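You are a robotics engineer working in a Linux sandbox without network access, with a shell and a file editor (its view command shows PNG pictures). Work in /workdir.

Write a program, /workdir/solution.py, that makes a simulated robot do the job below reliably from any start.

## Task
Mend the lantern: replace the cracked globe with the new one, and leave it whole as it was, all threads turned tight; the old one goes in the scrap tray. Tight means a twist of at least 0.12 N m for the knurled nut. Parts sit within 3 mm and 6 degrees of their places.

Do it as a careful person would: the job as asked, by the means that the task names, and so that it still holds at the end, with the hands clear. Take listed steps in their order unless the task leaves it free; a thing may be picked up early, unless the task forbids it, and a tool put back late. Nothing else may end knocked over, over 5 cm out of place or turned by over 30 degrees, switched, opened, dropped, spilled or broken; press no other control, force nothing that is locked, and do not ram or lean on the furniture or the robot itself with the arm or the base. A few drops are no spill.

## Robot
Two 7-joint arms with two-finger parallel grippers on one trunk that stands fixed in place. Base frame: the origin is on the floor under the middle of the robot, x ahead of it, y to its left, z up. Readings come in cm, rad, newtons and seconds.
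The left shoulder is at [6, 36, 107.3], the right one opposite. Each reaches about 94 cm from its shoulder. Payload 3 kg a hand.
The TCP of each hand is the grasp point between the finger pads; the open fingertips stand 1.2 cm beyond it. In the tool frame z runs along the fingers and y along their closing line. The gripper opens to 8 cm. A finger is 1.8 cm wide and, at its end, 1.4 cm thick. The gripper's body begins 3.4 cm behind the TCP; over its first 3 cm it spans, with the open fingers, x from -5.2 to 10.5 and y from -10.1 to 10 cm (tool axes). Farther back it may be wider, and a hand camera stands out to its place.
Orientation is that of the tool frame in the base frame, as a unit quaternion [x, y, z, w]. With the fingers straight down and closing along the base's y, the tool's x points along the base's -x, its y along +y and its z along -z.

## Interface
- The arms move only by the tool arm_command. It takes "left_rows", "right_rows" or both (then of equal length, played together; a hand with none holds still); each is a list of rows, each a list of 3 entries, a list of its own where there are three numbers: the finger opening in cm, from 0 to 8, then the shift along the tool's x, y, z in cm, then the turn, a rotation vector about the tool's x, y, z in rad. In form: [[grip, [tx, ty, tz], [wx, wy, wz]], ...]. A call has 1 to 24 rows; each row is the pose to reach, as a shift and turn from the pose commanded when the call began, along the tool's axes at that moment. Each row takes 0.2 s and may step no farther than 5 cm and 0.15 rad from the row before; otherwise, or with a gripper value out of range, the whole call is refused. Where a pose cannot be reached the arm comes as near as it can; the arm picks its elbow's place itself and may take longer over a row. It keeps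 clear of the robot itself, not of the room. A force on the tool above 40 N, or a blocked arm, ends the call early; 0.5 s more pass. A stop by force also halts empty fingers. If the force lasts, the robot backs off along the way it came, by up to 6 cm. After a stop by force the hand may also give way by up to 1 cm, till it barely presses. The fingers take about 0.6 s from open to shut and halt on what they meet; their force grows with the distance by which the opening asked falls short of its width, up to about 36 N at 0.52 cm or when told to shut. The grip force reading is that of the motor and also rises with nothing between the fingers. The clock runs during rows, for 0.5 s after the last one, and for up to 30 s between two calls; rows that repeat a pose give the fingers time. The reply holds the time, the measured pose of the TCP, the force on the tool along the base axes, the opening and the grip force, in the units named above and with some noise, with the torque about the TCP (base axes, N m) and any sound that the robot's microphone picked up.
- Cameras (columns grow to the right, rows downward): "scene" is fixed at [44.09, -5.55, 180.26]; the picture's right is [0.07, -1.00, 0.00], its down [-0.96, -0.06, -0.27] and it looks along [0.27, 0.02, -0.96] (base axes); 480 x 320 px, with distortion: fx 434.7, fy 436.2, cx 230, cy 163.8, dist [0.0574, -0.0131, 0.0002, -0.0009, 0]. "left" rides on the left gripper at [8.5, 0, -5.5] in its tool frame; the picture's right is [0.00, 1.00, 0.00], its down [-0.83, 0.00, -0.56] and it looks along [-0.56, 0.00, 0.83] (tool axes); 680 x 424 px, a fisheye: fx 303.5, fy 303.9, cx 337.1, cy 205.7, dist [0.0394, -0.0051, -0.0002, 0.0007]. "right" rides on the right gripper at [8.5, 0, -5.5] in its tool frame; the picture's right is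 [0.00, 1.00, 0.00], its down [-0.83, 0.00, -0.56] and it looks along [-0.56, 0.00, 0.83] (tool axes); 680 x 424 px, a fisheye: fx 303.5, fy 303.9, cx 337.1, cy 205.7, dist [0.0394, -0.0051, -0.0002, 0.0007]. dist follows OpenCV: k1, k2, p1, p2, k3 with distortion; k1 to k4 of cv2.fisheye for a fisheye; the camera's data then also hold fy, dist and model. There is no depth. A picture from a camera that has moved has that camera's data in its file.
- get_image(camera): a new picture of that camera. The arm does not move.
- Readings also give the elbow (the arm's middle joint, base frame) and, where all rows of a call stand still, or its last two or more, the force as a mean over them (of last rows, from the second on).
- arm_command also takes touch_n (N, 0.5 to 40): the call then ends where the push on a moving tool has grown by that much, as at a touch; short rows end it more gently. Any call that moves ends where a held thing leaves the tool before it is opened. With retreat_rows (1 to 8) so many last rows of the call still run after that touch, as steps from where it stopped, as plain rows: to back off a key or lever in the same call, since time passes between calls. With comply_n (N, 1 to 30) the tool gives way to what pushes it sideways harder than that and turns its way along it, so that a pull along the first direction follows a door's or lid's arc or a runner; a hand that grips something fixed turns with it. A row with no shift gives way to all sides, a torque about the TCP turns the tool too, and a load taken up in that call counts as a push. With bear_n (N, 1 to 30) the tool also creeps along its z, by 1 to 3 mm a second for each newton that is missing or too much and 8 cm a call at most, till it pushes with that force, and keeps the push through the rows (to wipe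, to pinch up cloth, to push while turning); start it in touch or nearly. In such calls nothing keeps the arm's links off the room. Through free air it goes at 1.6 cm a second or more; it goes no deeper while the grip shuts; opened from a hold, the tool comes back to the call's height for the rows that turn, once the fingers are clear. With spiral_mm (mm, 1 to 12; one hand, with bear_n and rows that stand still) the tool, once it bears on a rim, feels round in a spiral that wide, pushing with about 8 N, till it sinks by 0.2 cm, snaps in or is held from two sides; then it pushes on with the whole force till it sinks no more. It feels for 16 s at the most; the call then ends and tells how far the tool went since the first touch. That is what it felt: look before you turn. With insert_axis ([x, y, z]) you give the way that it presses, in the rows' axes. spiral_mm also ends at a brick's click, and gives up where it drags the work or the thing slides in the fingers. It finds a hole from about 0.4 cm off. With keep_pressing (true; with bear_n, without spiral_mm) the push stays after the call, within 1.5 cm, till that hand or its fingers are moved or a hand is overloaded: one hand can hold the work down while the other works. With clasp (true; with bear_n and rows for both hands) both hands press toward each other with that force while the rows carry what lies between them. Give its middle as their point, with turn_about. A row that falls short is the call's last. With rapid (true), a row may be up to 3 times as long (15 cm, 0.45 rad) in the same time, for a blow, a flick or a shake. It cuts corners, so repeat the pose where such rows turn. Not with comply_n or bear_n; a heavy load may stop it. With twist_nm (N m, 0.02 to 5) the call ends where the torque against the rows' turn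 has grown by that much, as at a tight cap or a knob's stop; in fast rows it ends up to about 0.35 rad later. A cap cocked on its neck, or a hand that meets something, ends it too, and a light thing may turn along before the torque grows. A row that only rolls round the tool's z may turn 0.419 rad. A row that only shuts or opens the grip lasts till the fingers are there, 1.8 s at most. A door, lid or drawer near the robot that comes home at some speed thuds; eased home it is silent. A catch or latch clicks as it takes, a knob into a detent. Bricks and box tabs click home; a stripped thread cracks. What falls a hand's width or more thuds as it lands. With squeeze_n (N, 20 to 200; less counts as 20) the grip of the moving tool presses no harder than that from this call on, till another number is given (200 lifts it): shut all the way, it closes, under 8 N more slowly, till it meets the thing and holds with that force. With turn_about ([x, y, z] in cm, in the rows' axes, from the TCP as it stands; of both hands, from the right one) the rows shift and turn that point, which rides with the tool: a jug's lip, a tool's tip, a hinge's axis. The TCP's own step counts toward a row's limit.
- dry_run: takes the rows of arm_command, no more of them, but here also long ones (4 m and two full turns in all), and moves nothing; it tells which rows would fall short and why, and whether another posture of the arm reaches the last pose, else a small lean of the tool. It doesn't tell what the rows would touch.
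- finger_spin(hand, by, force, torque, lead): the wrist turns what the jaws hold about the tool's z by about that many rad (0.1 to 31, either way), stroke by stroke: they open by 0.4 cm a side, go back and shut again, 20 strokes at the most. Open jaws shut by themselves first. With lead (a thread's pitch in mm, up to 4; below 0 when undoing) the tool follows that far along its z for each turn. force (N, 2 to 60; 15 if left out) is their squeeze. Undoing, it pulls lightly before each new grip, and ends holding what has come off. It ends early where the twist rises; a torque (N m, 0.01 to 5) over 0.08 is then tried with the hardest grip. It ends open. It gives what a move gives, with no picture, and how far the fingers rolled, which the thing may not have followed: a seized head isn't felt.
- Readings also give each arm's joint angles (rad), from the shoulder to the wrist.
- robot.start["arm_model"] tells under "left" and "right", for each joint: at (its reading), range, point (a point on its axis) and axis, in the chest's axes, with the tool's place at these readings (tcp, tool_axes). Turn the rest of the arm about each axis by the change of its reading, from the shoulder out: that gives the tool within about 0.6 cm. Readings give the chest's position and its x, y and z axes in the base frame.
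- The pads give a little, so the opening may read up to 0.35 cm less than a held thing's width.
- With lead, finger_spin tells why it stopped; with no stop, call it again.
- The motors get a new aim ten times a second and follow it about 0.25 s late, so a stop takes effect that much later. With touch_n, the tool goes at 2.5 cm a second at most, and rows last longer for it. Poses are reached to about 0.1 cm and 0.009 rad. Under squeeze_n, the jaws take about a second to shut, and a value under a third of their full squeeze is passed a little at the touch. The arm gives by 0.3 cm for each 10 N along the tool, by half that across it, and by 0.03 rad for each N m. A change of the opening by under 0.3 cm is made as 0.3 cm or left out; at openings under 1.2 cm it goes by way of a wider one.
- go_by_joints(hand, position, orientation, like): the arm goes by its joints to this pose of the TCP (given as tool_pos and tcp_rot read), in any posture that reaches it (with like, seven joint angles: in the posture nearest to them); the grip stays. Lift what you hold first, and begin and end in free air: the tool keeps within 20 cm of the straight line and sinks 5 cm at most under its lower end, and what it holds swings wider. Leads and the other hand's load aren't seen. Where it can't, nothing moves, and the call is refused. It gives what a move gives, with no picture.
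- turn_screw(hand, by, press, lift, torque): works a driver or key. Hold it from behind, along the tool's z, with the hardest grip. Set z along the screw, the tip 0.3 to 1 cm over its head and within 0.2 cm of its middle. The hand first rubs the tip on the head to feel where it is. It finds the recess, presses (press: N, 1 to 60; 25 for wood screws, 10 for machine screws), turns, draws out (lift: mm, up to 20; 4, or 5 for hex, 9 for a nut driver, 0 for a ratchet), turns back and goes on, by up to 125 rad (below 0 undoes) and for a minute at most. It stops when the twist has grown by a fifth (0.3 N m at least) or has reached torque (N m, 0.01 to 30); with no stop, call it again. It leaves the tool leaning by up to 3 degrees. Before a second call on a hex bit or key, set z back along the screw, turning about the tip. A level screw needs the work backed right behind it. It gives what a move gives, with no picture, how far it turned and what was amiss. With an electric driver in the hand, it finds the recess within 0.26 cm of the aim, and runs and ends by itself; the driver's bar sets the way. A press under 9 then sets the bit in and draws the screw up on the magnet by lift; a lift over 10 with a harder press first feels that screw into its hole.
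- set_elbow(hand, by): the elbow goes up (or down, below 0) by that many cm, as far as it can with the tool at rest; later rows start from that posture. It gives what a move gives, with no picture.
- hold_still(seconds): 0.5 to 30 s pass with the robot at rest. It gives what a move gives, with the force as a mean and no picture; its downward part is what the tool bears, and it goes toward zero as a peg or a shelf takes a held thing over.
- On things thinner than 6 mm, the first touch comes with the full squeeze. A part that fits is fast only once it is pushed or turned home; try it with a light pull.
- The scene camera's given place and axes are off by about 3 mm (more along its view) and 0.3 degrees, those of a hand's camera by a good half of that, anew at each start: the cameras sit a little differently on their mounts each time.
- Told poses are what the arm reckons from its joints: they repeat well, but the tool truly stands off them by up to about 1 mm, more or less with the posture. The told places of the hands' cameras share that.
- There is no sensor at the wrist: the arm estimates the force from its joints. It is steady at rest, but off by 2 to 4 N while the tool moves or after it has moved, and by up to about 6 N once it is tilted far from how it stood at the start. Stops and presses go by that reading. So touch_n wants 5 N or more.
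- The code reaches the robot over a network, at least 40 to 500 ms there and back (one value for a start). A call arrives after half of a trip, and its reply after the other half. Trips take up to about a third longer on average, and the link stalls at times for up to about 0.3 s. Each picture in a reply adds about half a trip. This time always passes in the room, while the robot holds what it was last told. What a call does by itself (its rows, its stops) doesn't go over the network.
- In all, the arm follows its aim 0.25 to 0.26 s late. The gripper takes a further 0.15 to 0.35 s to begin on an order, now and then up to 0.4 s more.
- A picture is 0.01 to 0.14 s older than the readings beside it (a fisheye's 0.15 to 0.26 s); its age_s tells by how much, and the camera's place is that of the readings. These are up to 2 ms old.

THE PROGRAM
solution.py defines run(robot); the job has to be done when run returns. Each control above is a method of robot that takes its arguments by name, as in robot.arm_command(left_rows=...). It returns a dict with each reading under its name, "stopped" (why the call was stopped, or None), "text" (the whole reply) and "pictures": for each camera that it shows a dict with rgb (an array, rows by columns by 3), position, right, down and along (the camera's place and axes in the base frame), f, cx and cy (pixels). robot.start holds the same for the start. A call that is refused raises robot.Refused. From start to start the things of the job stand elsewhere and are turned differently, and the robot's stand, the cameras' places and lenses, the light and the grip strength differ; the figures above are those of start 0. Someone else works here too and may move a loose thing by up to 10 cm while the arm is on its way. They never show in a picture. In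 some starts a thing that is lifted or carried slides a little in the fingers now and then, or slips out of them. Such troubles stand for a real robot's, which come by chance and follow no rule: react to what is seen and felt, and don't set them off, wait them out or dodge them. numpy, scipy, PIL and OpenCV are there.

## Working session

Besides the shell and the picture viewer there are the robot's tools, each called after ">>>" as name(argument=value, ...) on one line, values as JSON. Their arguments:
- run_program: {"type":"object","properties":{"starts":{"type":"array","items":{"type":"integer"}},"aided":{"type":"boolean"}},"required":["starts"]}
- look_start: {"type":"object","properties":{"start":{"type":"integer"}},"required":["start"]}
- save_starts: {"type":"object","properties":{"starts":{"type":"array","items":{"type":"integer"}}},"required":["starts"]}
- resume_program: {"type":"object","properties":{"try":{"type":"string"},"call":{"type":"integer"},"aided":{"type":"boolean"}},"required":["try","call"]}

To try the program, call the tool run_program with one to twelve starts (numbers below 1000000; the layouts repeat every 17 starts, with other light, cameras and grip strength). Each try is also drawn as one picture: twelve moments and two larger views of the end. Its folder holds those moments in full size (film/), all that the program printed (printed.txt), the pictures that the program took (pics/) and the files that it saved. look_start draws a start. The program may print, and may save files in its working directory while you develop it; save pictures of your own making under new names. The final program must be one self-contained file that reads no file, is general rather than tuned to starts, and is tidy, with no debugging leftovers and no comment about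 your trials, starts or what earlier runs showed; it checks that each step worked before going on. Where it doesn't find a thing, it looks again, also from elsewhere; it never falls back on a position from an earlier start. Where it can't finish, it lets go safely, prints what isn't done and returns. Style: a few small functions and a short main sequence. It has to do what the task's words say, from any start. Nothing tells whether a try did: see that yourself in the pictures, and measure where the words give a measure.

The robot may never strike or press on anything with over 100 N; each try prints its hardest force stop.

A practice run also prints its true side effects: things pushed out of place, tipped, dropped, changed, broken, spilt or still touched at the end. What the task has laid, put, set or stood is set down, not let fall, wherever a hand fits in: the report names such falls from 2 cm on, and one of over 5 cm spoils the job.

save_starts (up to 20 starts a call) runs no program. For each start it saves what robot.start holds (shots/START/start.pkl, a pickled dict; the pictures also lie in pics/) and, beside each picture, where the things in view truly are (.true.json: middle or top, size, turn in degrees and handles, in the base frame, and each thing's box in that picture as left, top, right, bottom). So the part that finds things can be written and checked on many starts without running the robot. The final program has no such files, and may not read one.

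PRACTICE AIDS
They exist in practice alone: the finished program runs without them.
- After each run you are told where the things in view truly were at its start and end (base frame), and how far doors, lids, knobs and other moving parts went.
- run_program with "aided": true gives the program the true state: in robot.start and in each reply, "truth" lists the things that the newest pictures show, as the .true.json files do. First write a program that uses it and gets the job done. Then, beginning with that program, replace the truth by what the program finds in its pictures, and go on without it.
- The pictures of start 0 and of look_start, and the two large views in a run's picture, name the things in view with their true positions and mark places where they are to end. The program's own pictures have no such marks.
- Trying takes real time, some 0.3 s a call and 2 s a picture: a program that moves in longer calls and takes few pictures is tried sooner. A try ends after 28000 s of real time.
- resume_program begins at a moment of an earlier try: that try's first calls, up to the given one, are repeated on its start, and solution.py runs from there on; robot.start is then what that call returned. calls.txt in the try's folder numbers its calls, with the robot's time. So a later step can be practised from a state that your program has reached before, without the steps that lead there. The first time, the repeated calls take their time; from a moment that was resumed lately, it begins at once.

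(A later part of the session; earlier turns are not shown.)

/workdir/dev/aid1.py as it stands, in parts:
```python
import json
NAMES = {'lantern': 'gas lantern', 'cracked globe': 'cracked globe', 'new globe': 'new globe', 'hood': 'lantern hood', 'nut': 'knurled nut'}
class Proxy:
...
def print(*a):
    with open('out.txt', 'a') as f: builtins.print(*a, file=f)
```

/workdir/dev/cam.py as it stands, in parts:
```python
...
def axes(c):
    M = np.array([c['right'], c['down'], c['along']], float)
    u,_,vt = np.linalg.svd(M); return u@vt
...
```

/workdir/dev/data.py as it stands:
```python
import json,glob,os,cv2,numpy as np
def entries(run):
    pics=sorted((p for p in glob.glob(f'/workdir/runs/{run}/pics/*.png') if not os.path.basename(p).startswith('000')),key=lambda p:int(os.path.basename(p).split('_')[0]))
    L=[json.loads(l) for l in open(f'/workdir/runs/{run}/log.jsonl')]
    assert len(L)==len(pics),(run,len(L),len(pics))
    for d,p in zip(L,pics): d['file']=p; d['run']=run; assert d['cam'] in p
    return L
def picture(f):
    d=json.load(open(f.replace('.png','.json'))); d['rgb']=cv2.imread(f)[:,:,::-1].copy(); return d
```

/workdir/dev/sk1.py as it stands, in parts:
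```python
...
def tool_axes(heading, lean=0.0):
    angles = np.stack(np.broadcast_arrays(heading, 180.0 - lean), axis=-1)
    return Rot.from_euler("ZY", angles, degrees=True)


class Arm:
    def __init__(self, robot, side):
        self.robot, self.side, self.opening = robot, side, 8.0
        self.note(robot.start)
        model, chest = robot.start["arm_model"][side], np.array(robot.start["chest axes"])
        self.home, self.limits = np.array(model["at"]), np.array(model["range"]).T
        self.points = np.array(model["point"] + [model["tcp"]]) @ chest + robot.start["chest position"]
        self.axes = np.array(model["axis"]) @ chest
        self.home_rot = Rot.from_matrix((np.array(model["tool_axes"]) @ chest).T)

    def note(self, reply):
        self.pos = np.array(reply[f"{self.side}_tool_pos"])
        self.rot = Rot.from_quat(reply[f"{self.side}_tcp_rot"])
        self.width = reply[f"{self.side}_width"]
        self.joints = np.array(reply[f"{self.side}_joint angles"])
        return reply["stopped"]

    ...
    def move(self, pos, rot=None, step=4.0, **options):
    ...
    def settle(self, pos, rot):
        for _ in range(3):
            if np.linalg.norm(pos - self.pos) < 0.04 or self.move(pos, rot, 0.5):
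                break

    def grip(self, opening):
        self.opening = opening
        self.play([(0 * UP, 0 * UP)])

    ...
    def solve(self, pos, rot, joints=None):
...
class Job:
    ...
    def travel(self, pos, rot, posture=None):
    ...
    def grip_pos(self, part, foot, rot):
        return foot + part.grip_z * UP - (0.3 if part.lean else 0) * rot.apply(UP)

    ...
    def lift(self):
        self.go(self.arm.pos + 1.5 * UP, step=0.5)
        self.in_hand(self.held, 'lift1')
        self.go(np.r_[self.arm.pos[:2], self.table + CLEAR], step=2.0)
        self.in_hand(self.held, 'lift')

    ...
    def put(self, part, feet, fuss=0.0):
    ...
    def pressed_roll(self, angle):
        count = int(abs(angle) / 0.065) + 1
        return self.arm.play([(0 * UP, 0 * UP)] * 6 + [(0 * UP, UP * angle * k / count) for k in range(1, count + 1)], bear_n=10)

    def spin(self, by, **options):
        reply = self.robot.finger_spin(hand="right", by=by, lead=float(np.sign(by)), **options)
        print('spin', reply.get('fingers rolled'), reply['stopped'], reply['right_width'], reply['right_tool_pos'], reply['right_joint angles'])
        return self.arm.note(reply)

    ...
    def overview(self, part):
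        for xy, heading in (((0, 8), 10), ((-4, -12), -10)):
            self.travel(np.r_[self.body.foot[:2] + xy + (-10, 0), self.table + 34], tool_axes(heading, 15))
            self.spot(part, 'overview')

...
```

View /tmp/v/a.png

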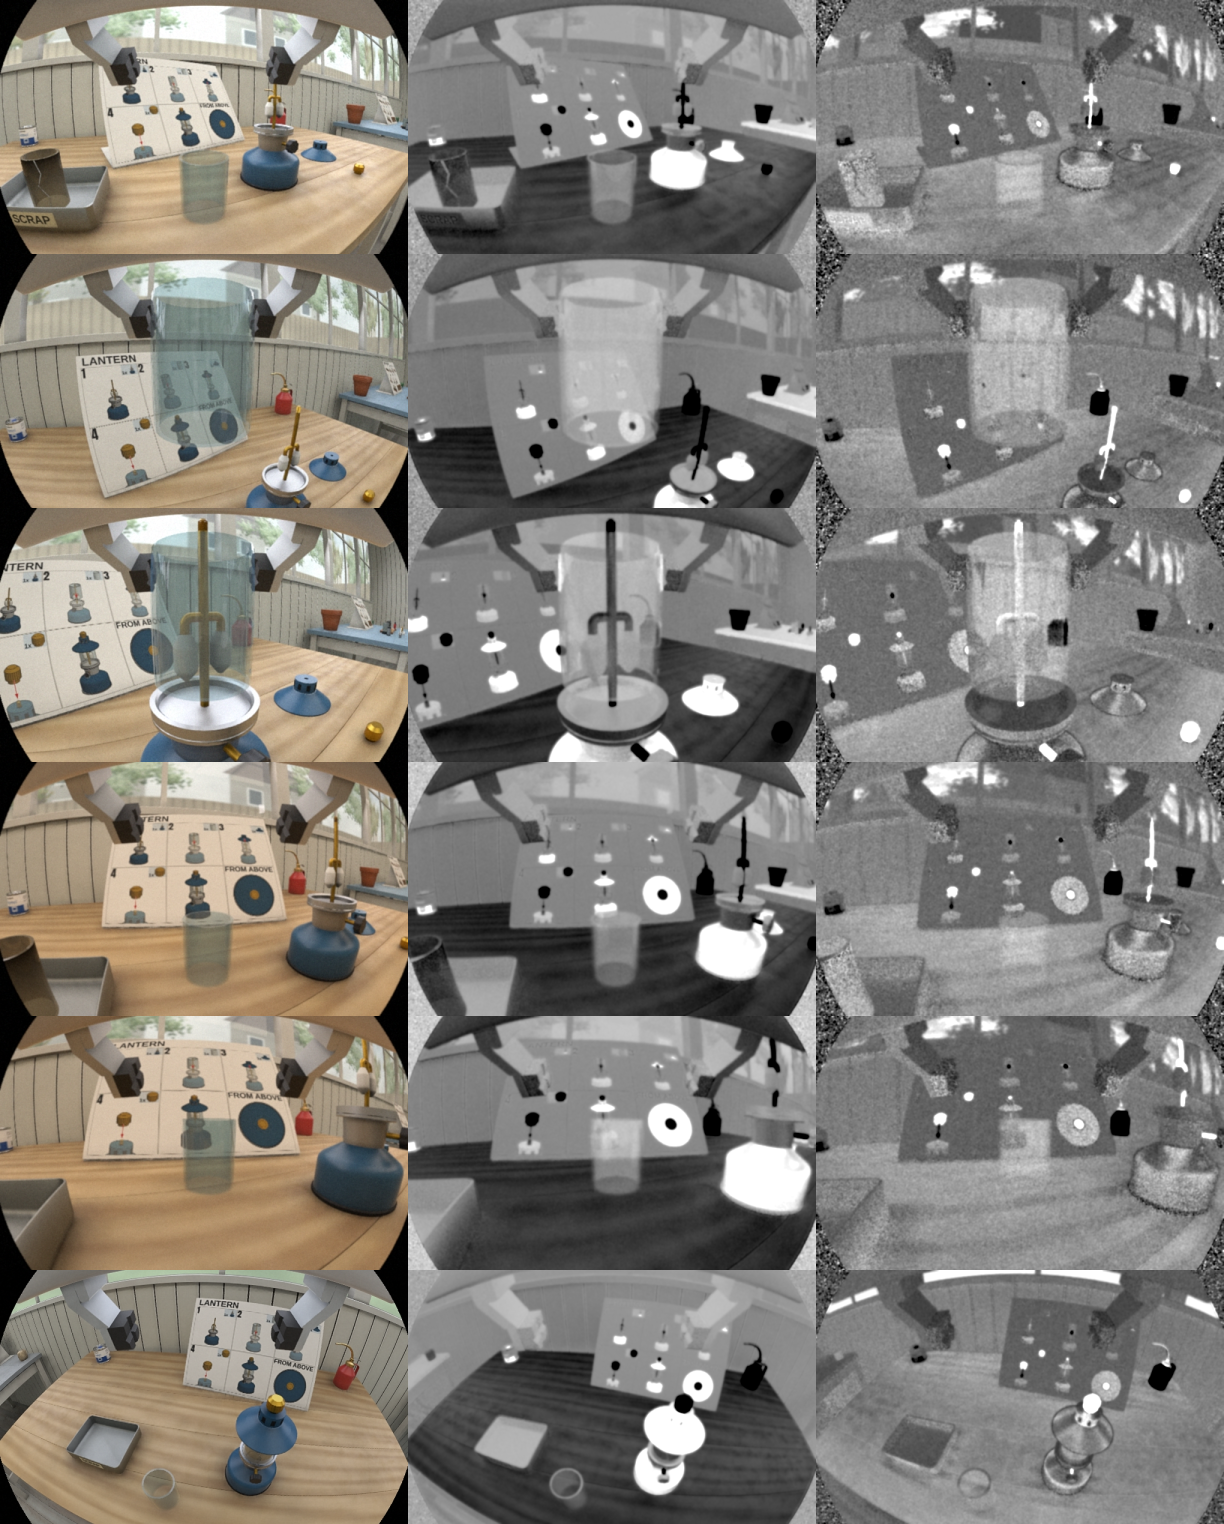

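```bash
cd /workdir; cat > dev/per.py <<'E'
from dataclasses import dataclass
import cv2
import numpy as np
from scipy.ndimage import map_coordinates
from scipy.spatial.transform import Rotation as Rot
UP = np.array([0.0, 0.0, 1.0])

def unit(v):
    return v / np.maximum(np.linalg.norm(v, axis=-1, keepdims=True), 1e-9)

class View:
    """A picture, with its colours as logarithms: brightness, blue over red, excess of green."""
    def __init__(self, picture, offset=0.0, wood=None):
        self.picture = picture
        self.axes = Rot.from_matrix([picture["right"], picture["down"], picture["along"]])
        self.eye = np.array(picture["position"]) + self.axes.inv().apply(offset * np.ones(3))
        red, green, blue = np.log(cv2.GaussianBlur(picture["rgb"].astype(np.float32), (0, 0), 0.8) + 12).transpose(2, 0, 1)
        self.colour = np.dstack([green, blue - red, green - (red + blue) / 2])
        self.wood = wood

    def project(self, points):
        lens = self.picture
        x, y, z = np.moveaxis((points - self.eye) @ self.axes.as_matrix().T, -1, 0)
        aside = np.hypot(x, y) + 1e-9
        angle = np.arctan2(aside, z)
        scale = angle * np.polyval([*lens["dist"][::-1], 1], angle**2) / aside
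        return lens["f"] * x * scale + lens["cx"], lens["fy"] * y * scale + lens["cy"], angle

    def colours(self, points):
        u, v, angle = self.project(points)
        values = np.stack([map_coordinates(self.colour[..., k], [v, u], order=1, cval=np.nan) for k in range(3)], -1)
        return np.where(angle[..., None] < 1.08, values, np.nan)

    def likeness(self, tint, points):
        light, cool, green = np.moveaxis(self.colours(points) - self.wood, -1, 0)
        if tint == "blue": return ((cool - 0.35) / 0.3).clip(0, 1)
        if tint == "brass": return ((2 * green - cool - 0.25) / 0.4).clip(0, 1)
        if tint == "glass": return ((cool + 4 * green) / 0.3).clip(-0.5, 2.5)
        if tint == "soot": return ((-light - 0.3) / 0.5).clip(0, 1)

def outline(profile, foot, up, eye):
    """Points on the silhouette of a turned shape as seen from eye, and their outward normals."""
    r, z = np.array(profile).T
    height = (eye - foot) @ up
    front = unit(eye - foot - height * up)
    distance, side = (eye - foot) @ front, np.cross(up, front)
    nr, nz = unit(np.c_[np.diff(z), -np.diff(r)]).T
    def spoke(angle):
        return np.cos(angle)[:, None] * front + np.sin(angle)[:, None] * side
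    points, normals = [], []
    spacing = max(r) / 8
    for k in range(len(nr)):
        cosine = (r[k] - nz[k] * (height - z[k]) / nr[k]) / distance if nr[k] else 2
        if abs(cosine) < 1:
            share = np.linspace(0, 1, int(np.hypot(r[k + 1] - r[k], z[k + 1] - z[k]) / spacing) + 3)[1:-1, None]
            for out in spoke(np.arccos(cosine) * np.array([1, -1])):
                points.append((r[k] + share * (r[k + 1] - r[k])) * out + (z[k] + share * (z[k + 1] - z[k])) * up)
                normals.append(np.tile(nr[k] * out + nz[k] * up, (len(share), 1)))
        if k and nr[k - 1] * nz[k] > nz[k - 1] * nr[k]:
            out = spoke(np.linspace(0, 2 * np.pi, int(6.3 * r[k] / spacing), endpoint=False))
            rim = r[k] * out + z[k] * up
            ray = foot + rim - eye
            below, above = nr[k - 1] * out + nz[k - 1] * up, nr[k] * out + nz[k] * up
            normal = unit(np.cross(np.cross(up, out), ray))
            edge = (below * ray).sum(1) * (above * ray).sum(1) < 0
            points.append(rim[edge])
            normals.append((normal * np.sign((normal * (below + above)).sum(1, keepdims=True)))[edge])
    return foot + np.vstack(points), np.vstack(normals)

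def hidden(points, eye, solids):
    ray = points[:, None] + np.arange(-12, 20, 0.25)[:, None] * unit(points - eye)[:, None]
    covered = np.zeros(len(points), bool)
    for profile, foot, up in solids:
        r, z = np.array(profile[1:-1]).T
        height = (ray - foot) @ up
        covered |= (np.linalg.norm(ray - foot - height[..., None] * up, axis=-1) < np.interp(height, z, r, 0, 0)).any(1)
    return covered

def edges(view, tint, points, normals, reach):
    """How far outside each outline point the strongest edge lies (cm), and its strength."""
    pixel = np.linalg.norm(points - view.eye, axis=1) / view.picture["f"]
    count = int(reach / np.median(pixel)) + 2
    steps = np.arange(-count - 3, count + 4)
    line = view.likeness(tint, points[:, None] + (steps * pixel[:, None])[..., None] * normals[:, None])
    seen = ~np.isnan(line).any(1)
    drop = np.nan_to_num(sum(w * (line[:, 3 - k:line.shape[1] - 3 - k] - line[:, 3 + k:line.shape[1] - 3 + k]) for k, w in ((1, .3), (2, .4), (3, .3))))
    drop = drop.clip(0)
    at = steps[3:-3]
    best = at[np.argmax(drop * np.exp(-(at / count) ** 2), axis=1)]
    near = drop**2 * (np.abs(at - best[:, None]) <= 2) + 1e-9
    return (near @ at) / near.sum(1) * pixel, drop[np.arange(len(best)), best + count].clip(0, 1) * seen, seen, pixel

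SHAPES = {
 'nut': ('brass', [(0,0),(0.85,0),(0.85,0.55),(1.23,0.551),(1.23,1.6),(0.78,2.1),(0,2.1)]),
 'hood': ('blue', [(0,0),(5,0),(5,0.1),(1.9,2.15),(1.9,4.0),(0,4.0)]),
 'new': ('glass', [(0,0),(2.9,0),(2.9,7.5),(0,7.5)]),
 'old': ('soot', [(0,0),(2.9,0),(2.9,7.5),(0,7.5)]),
 'tank': ('blue', [(0,0.5),(5.2,0.5),(5.2,3.7),(4.2,5.0),(2.4,6.0),(0,6.0)]),
 'rod': ('brass', [(0,15),(0.28,15),(0.28,20.4),(0,20.4)]),
}
E
cat > /tmp/v/o.py <<'E'
import sys; sys.path.insert(0,'dev')
from data import *; from per import *
def wood(run):
    v=View(picture(f'runs/{run}/pics/000_right.png'))
    g=np.stack(np.meshgrid(np.arange(60,90.),np.arange(-45,15.),[74.]),-1).reshape(-1,3)
    return np.nanmedian(v.colours(g),0)
def foot(e,k):
    n,h={'nut':('knurled nut',2.1),'hood':('lantern hood',4),'new':('new globe',7.5),'old':('cracked globe',7.5),'tank':('gas lantern',20.4),'rod':('gas lantern',20.4)}[k]
    return np.array(e['T'][n]['centre'])-h/2*UP
if __name__=='__main__':
    run=sys.argv[1]; E=entries(run); W=wood(run); print(W); ims=[]
    for a in sys.argv[2:]:
        tag,i,ks=a.split(',',2); e=[x for x in E if x['tag']==tag][int(i)]
        v=View(picture(e['file']),0,W); im=v.picture['rgb'][:,:,::-1].copy(); S=1.1; im=cv2.resize(im,None,fx=S,fy=S,interpolation=cv2.INTER_CUBIC)
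        for k in ks.split(','):
            tint,prof=SHAPES[k]; P,N=outline(prof,foot(e,k),UP,v.eye)
            h=hidden(P+0.08*N,v.eye,[(prof,foot(e,k),UP)]); P,N=P[~h],N[~h]
            off,st,seen,px=edges(v,tint,P,N,0.5)
            for p,n,o,s in zip(P,N,off,st):
                u,w,_=v.project(p); cv2.circle(im,(int((u+.5)*S),int((w+.5)*S)),1,(0,0,255),-1)
                u,w,_=v.project(p+o*n)
                if s>0.3: cv2.circle(im,(int((u+.5)*S),int((w+.5)*S)),1,(0,255,0),-1)
        ims.append(im[::-1,::-1])
    cv2.imwrite('/tmp/v/a.png',np.vstack([np.hstack(ims[i:i+2]) for i in range(0,len(ims),2)]))
E
python3 /tmp/v/o.py 012_start4 hood:calib,4,hood,nut,tank "new globe:take0.0,0,new,tank,rod" "lantern:fit,2,new,tank,rod,hood,nut" lantern:beside,0,hood,tank,rod "lantern:fit,4,hood,tank" "cracked globe:take0.0,0,old,tank,rod"
```

```text
[ 5.2328815  -0.37876326  0.02938746]
```

View /tmp/v/a.png

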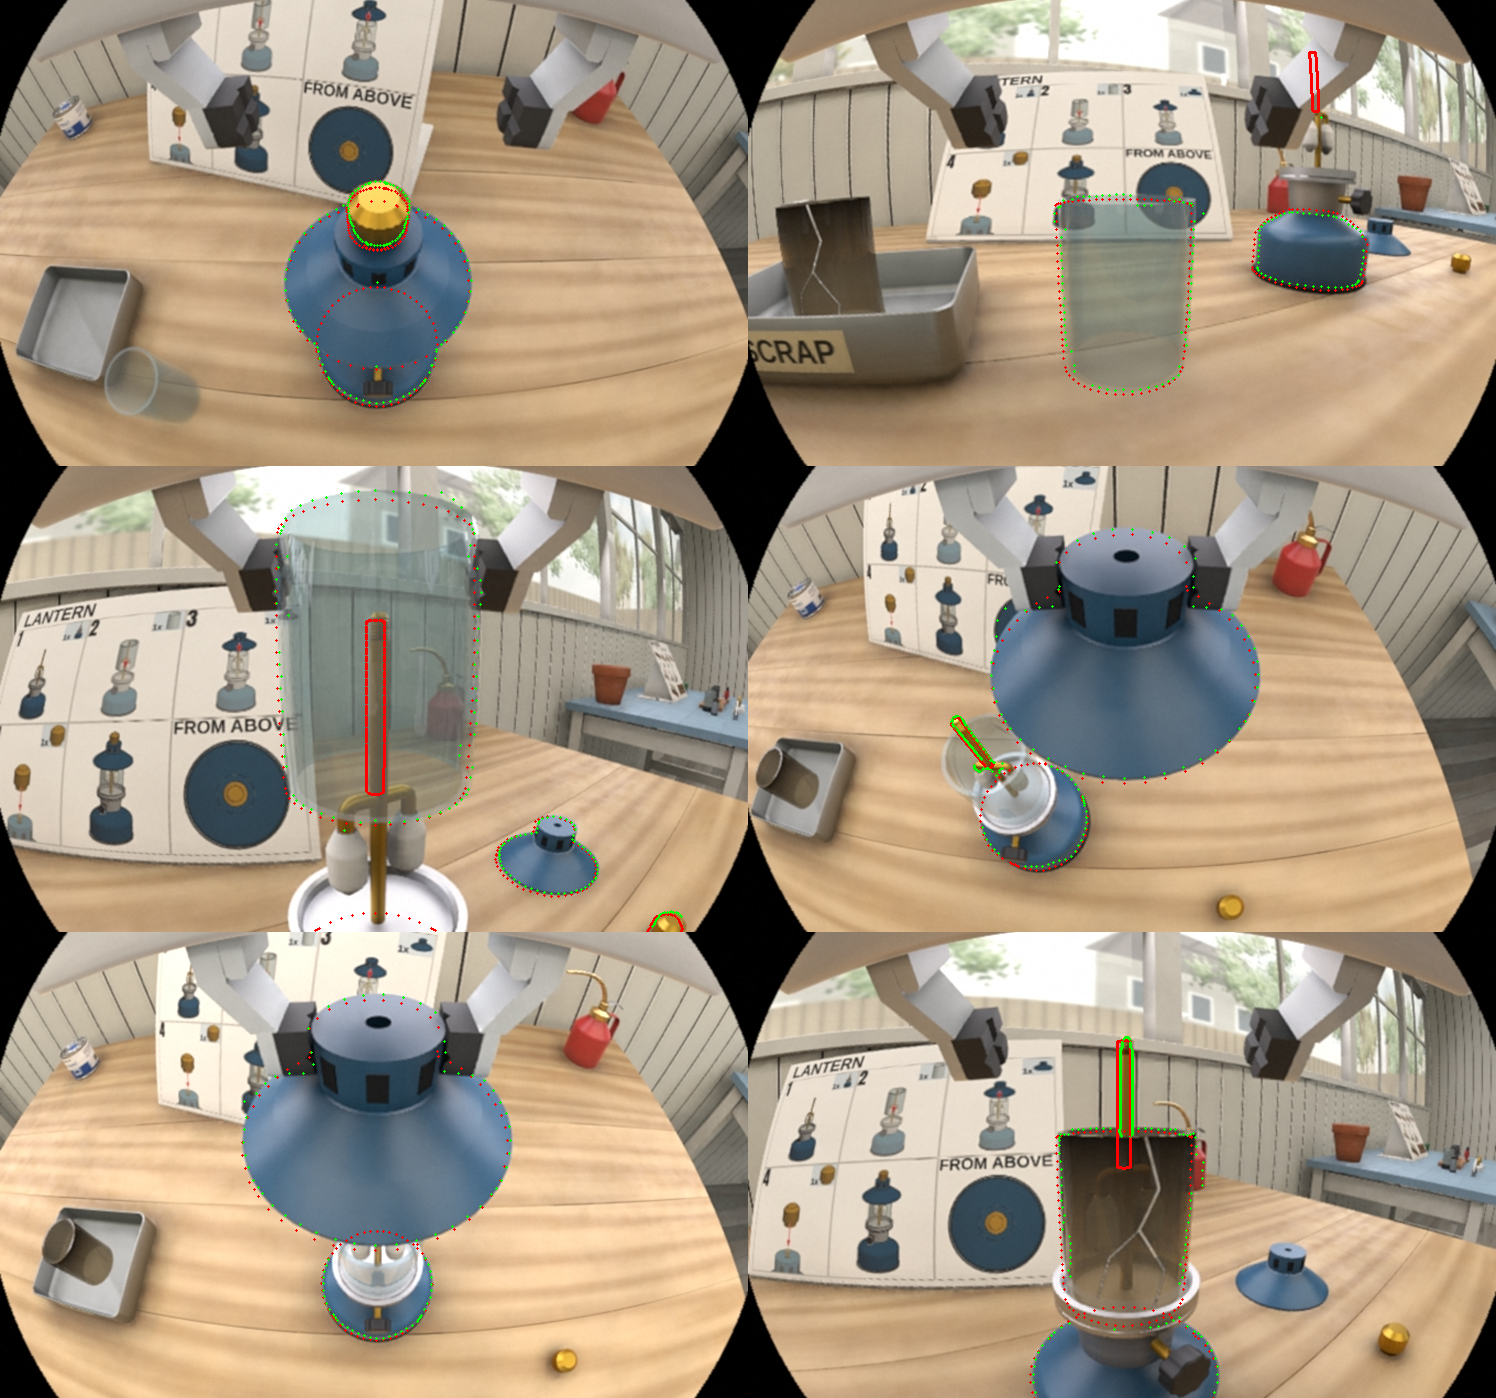

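```bash
cd /workdir; cat > /tmp/v/prof.py <<'E'
import sys; sys.path.insert(0,'dev'); sys.path.insert(0,'/tmp/v')
from o import *
import per
np.set_printoptions(precision=2,suppress=True,linewidth=200)
runs=[os.path.basename(r) for r in sorted(glob.glob('runs/01[12]_start*')) if not r.endswith(('t10','t8'))][:10]
use={'nut':('hood:calib','nut:take','nut:put','nut:released','nut:fitted'),'hood':('hood:calib','hood:take','hood:put','hood:released','hood:fitted','hood:held','cracked globe:take','nut:take'),'new':('new globe:take','new globe:held:shut','new globe:held:lift','new globe:held:fit'),'old':('cracked globe:take',),'tank':('hood:calib','new globe:take','lantern:beside','lantern:fit','cracked globe:take6','new globe:fitted'),'rod':('cracked globe:take','lantern:beside','new globe:fitted','new globe:released')}
S={k:np.array(v[1],float) for k,v in SHAPES.items()}; idx={};n=0
for k in S: idx[k]=n; n+=2*len(S[k])
cam=np.zeros((len(runs),6)); views={}
for r in runs:
    W=wood(r)
    for e in entries(r):
        if e['cam']=='right' and any(e['tag'].startswith(t) for t in use.values()): views[e['file']]=(e,View(picture(e['file']),0,W))
for it,reach in enumerate((0.5,0.3,0.2,0.2)):
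    H=np.zeros((n+6*len(runs),)*2); g=np.zeros(len(H)); res={k:[] for k in S}
    for e,v in views.values():
        ri=runs.index(e['run']); p=v.picture
        A=Rot.from_matrix([p['right'],p['down'],p['along']]); v.eye=np.array(p['position'])+A.inv().apply(cam[ri,:3]); v.axes=Rot.from_rotvec(-cam[ri,3:])*A
        for k in S:
            if not e['tag'].startswith(use[k]) or e['T']['knurled nut']['tilt']>2: continue
            f=foot(e,k); 
            if abs(f[2]-74)<0.11 or k in('tank','rod'): f[2]=74
            elif not e['held']: f[2]={'nut':93.6,'hood':89.6,'old':82.9}.get(k,f[2])
            P,N=outline(S[k],f,UP,v.eye)
            sol=[(S[k],f,UP)]+([(S['hood'],foot(e,'hood'),UP)] if k=='tank' else [])+([(S['nut'],foot(e,'nut'),UP)] if k=='hood' else [])+([(S['old'],foot(e,'old'),UP)] if k=='rod' else [])
            h=hidden(P+0.08*N,v.eye,sol); P,N=P[~h],N[~h]
            if len(P)<5: continue
            off,st,seen,px=edges(v,SHAPES[k][0],P,N,reach)
            J=np.zeros((len(P),len(H))); rel=P-f; rr=np.hypot(rel[:,0],rel[:,1]); out=unit(rel*[1,1,0]); q=np.c_[rr,rel[:,2]]
            a,b=S[k][:-1],S[k][1:]; t=(((q[:,None]-a)*(b-a)).sum(2)/((b-a)**2).sum(1)).clip(0,1); d=np.linalg.norm(a+t[...,None]*(b-a)-q[:,None],axis=2); s=d.argmin(1); t=t[np.arange(len(s)),s]; I=np.arange(len(s))
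            for j,w in ((s,1-t),(s+1,t)):
                J[I,idx[k]+2*j]+=w*(N*out).sum(1); J[I,idx[k]+2*j+1]+=w*N[:,2]
            Nc=v.axes.apply(N); Pc=v.axes.apply(P-v.eye)
            J[:,n+6*ri:n+6*ri+6]=-np.c_[Nc,np.cross(Pc,Nc)]
            w=st**2/(0.06**2+off**2)*(st>0.3)/len(P)*30
            H+=J.T@(w[:,None]*J); g+=J.T@(w*off); res[k]+=list(off[st>0.5])
    pr=np.r_[np.full(n,1/0.15**2),np.tile([1/.17**2]*3+[1/.003**2]*3,len(runs))]
    x=np.linalg.solve(H+np.diag(pr),g-np.r_[np.zeros(n),pr[n:]*cam.ravel()])
    for k in S:
        S[k]+=x[idx[k]:idx[k]+2*len(S[k])].reshape(-1,2); S[k][0]=0,S[k][1,1]; S[k][-1]=0,S[k][-2,1]
    cam+=x[n:].reshape(-1,6)
    print({k:round(float(np.median(np.abs(r))),3) for k,r in res.items()})
for k in S: print(k,S[k].round(2).tolist())
print(np.c_[cam[:,:3],np.degrees(cam[:,3:])])
E
time python3 /tmp/v/prof.py
```

```text
{'nut': 0.109, 'hood': 0.104, 'new': 0.115, 'old': 0.119, 'tank': 0.143, 'rod': 0.098}
{'nut': 0.055, 'hood': 0.044, 'new': 0.06, 'old': 0.066, 'tank': 0.091, 'rod': 0.046}
{'nut': 0.045, 'hood': 0.031, 'new': 0.038, 'old': 0.052, 'tank': 0.065, 'rod': 0.029}
{'nut': 0.043, 'hood': 0.029, 'new': 0.036, 'old': 0.046, 'tank': 0.056, 'rod': 0.028}
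nut [[0.0, 0.24], [0.92, 0.24], [0.85, 0.55], [1.11, 0.52], [1.21, 1.76], [0.94, 2.11], [0.0, 2.11]]
hood [[0.0, 0.25], [4.96, 0.25], [4.95, 0.3], [1.69, 2.42], [1.97, 4.01], [0.0, 4.01]]
new [[0.0, 0.07], [2.87, 0.07], [2.91, 7.59], [0.0, 7.59]]
old [[0.0, -0.56], [2.59, -0.56], [2.94, 7.53], [0.0, 7.53]]
tank [[0.0, 0.61], [5.03, 0.61], [5.13, 3.79], [4.76, 4.45], [2.22, 5.93], [0.0, 5.93]]
rod [[0.0, 15.03], [0.26, 15.03], [0.23, 20.39], [0.0, 20.39]]
[[ 0.07 -0.14 -0.1  -0.17  0.03 -0.08]
 [-0.13  0.09  0.05 -0.15  0.25 -0.2 ]
 [ 0.17 -0.13 -0.07 -0.26  0.19 -0.15]
 [-0.13  0.04 -0.22 -0.22  0.01  0.09]
 [ 0.05  0.23 -0.03 -0.14 -0.06  0.12]
 [ 0.06 -0.18 -0.11 -0.31  0.12 -0.04]
 [-0.   -0.02 -0.08 -0.15  0.13 -0.  ]
 [-0.06 -0.01 -0.07 -0.18  0.1  -0.19]
 [-0.08  0.29 -0.31 -0.16  0.25 -0.01]
 [ 0.1  -0.09  0.11 -0.12  0.03 -0.07]]
real	0m19.247s
user	0m24.388s
sys	0m2.786s
```

```bash
cd /workdir; cat > dev/x1.py <<'E'
def _state(job, tag):
    job.robot.get_image(camera='right'); T = job.robot.T
    print(tag, 'tcp', job.arm.pos, 'f', *[(n[:9], T[n]['centre'], T[n]['yaw'], T[n]['tilt']) for n in ('gas lantern', 'knurled nut', 'lantern hood') if n in T])
def _grab(job, part, heading):
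    a = job.arm; rot = tool_axes(heading); a.opening = part.width + 2
    job.travel(np.r_[part.foot[:2], 103], rot); job.spot(part)
    a.move(job.grip_pos(part, part.foot, rot), rot); job.spot(part); a.settle(job.grip_pos(part, part.foot, rot), rot); a.grip(0); job.held = part
def _off(job):
    _grab(job, job.nut, -75); job.pressed_roll(-0.8)
    for _ in range(5):
        s = job.spin(-31) or ''; _state(job, 'undo')
        if 'come off' in s: break
    job.arm.opening = 0.0
def _run(robot):
    job = Job(robot); a = job.arm
    job.left.move(np.array([42, 38, 113.0]), tool_axes(-25, 20))
    job.overview(job.nut)
    if job.body.foot[1] < -20:
        for d in (0.12, 0.22, 0.32):
            _off(job); job.lift(); rot = tool_axes(150)
            job.travel(np.r_[job.body.foot[:2], 103], rot); job.spot(job.body)
            pos = job.body.foot + 19.6 * UP - rot.apply(job.in_hand(job.nut)) + [d, 0, 0]
            a.move(pos + 1.5 * UP, rot); a.settle(pos + 1.5 * UP, rot); _state(job, 'above')
            a.move(pos - UP, rot, 0.25, touch_n=5); print('OFFSET', d, (a.pos - pos).round(2)); _state(job, 'touch')
            for _ in range(4):
                s = job.spin(31, torque=0.09); _state(job, 'do')
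                if s: break
            job.held = None; a.opening = 4.4; a.move(a.pos + 6 * UP); job.spot(job.nut)
            if abs(job.nut.foot[2] - 93.6) > 1: return
            _grab(job, job.nut, -20); job.pressed_roll(1.1); _state(job, 'tight'); job.held = None; a.grip(4.4); job.spot(job.nut)
    else:
        _off(job); job.lift(); job.put(job.nut, job.body.foot + [-9, -19, 0])
        _grab(job, job.hood, 0); rot = tool_axes(0); job.lift()
        for d in ((0.1, 0), (0, 0.15), (-0.2, 0), (0, -0.25), (0.3, 0), (0, 0.4), (-0.5, 0)):
            a.move(np.r_[a.pos[:2], 100], rot); job.spot(job.body)
            pos = job.body.foot + 15.6 * UP - rot.apply(job.in_hand(job.hood)) + [*d, 0]
            a.settle(pos + 6 * UP, rot)
            a.move(pos - UP, rot, 0.3, touch_n=5); print('OFFSET', d, (a.pos - pos).round(2)); _state(job, 'touch')
            if a.pos[2] - pos[2] > 0.5:
                r = robot.arm_command(right_rows=[[0, [0, 0, 0], [0, 0, 0]]] * 3, bear_n=4, spiral_mm=5); a.note(r)
                print([l for l in r['text'].split('\n') if not l.startswith(('left', 'right', 'chest'))]); _state(job, 'spiral')
E
cat dev/sk1.py dev/aid1.py dev/x1.py > solution.py
```

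```text
(no output)
```

>>> run_program(starts=[8,27,1], aided=true)

```text
start 8: the program ran to its end; ended at 1109 s after 123 calls; force stops 0; side effects: none; picture: runs/013_start8/film.png
truly, at the start (base frame, cm): new globe middle [84.3, -10.3, 77.7], turned 85.0 degrees; lantern hood middle [73.0, -24.0, 91.6], turned -90.0 degrees; knurled nut middle [73.0, -24.0, 94.7], turned -90.0 degrees; cracked globe middle [73.0, -24.0, 86.6], turned -90.0 degrees; scrap tray top [73.0, 12.0, 74.4], turned -90.0 degrees; scrap tray middle [73.0, 12.0, 75.7], turned -90.0 degrees
truly, at the end (base frame, cm): new globe middle [84.3, -10.3, 77.7], turned 85.0 degrees; lantern hood middle [74.1, -24.1, 91.6], turned 9.0 degrees; knurled nut middle [69.4, -8.6, 75.0], turned -96.0 degrees; cracked globe middle [74.1, -24.0, 86.6], turned 8.0 degrees; scrap tray top [73.0, 12.0, 74.4], turned -90.0 degrees; gas lantern valve knob middle [75.0, -28.5, 81.2], turned to 0.0 degrees (shut 0.0, open 180.0); gas lantern middle [74.1, -24.0, 84.2], turned 11.0 degrees; gas lantern leaflet middle [104.6, -12.4, 87.3], turned -74.0 degrees; scrap tray middle [73.0, 12.0, 75.7], turned -90.0 degrees
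truly, parts that move: gas lantern valve knob turns from 0 (shut) to 180 (open) degrees: 0 at the start, 0 to 0 on the way, 0 at the end

start 27: the program ran to its end; ended at 1141 s after 147 calls; force stops 0; side effects: none; picture: runs/013_start27/film.png
truly, at the start (base frame, cm): new globe middle [73.4, -3.7, 77.7], turned 108.0 degrees; lantern hood middle [73.0, -24.0, 91.6], turned -90.0 degrees; knurled nut middle [73.0, -24.0, 94.7], turned -90.0 degrees; cracked globe middle [73.0, -24.0, 86.6], turned -90.0 degrees; scrap tray top [73.0, 12.0, 74.4], turned -90.0 degrees; gas lantern valve knob middle [68.4, -24.0, 81.2], turned to 0.0 degrees (shut 0.0, open 180.0); gas lantern middle [73.0, -24.0, 84.2], turned -90.0 degrees
truly, at the end (base frame, cm): new globe middle [73.4, -3.7, 77.7], turned 108.0 degrees; lantern hood middle [73.2, -23.7, 91.6], turned -91.0 degrees; knurled nut middle [73.2, -23.7, 94.7], turned -169.0 degrees; cracked globe middle [73.2, -23.7, 86.6], turned -92.0 degrees; scrap tray top [73.0, 12.0, 74.4], turned -90.0 degrees; gas lantern valve knob middle [68.7, -23.6, 81.2], turned to 0.0 degrees (shut 0.0, open 180.0); gas lantern middle [73.2, -23.7, 84.2], turned -92.0 degrees; gas lantern leaflet middle [99.5, -8.1, 87.3], turned -81.0 degrees; scrap tray middle [73.0, 12.0, 75.7], turned -90.0 degrees
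truly, parts that move: gas lantern valve knob turns from 0 (shut) to 180 (open) degrees: 0 at the start, 0 to 0 on the way, 0 at the end

start 1: the program ran to its end; ended at 363 s after 114 calls; force stops 0; side effects: lantern hood is still touched; picture: runs/013_start1/film.png
truly, at the start (base frame, cm): new globe middle [74.3, 1.4, 77.7], turned -31.0 degrees; lantern hood middle [73.0, -14.0, 91.6], turned -90.0 degrees; knurled nut middle [73.0, -14.0, 94.7], turned -90.0 degrees; cracked globe middle [73.0, -14.0, 86.6], turned -90.0 degrees; scrap tray top [73.0, 22.0, 74.4], turned -90.0 degrees; gas lantern valve knob middle [68.4, -14.0, 81.2], turned to 0.0 degrees (shut 0.0, open 180.0); gas lantern middle [73.0, -14.0, 84.2], turned -90.0 degrees; scrap tray middle [73.0, 22.0, 75.7], turned -90.0 degrees
truly, at the end (base frame, cm): new globe middle [74.3, 1.4, 77.7], turned -31.0 degrees; lantern hood middle [73.0, -14.0, 93.3], turned -90.0 degrees; knurled nut middle [64.0, -34.5, 75.0], turned 168.0 degrees; cracked globe middle [72.9, -13.9, 86.6], turned -90.0 degrees; scrap tray top [73.0, 22.0, 74.4], turned -90.0 degrees; gas lantern valve knob middle [68.4, -14.0, 81.2], turned to 0.0 degrees (shut 0.0, open 180.0); gas lantern middle [73.0, -14.0, 84.2], turned -90.0 degrees; gas lantern leaflet middle [97.5, 5.8, 87.3], turned -110.0 degrees; scrap tray middle [73.0, 22.0, 75.7], turned -90.0 degrees
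truly, parts that move: gas lantern valve knob turns from 0 (shut) to 180 (open) degrees: 0 at the start, 0 to 0 on the way, 0 at the end
```

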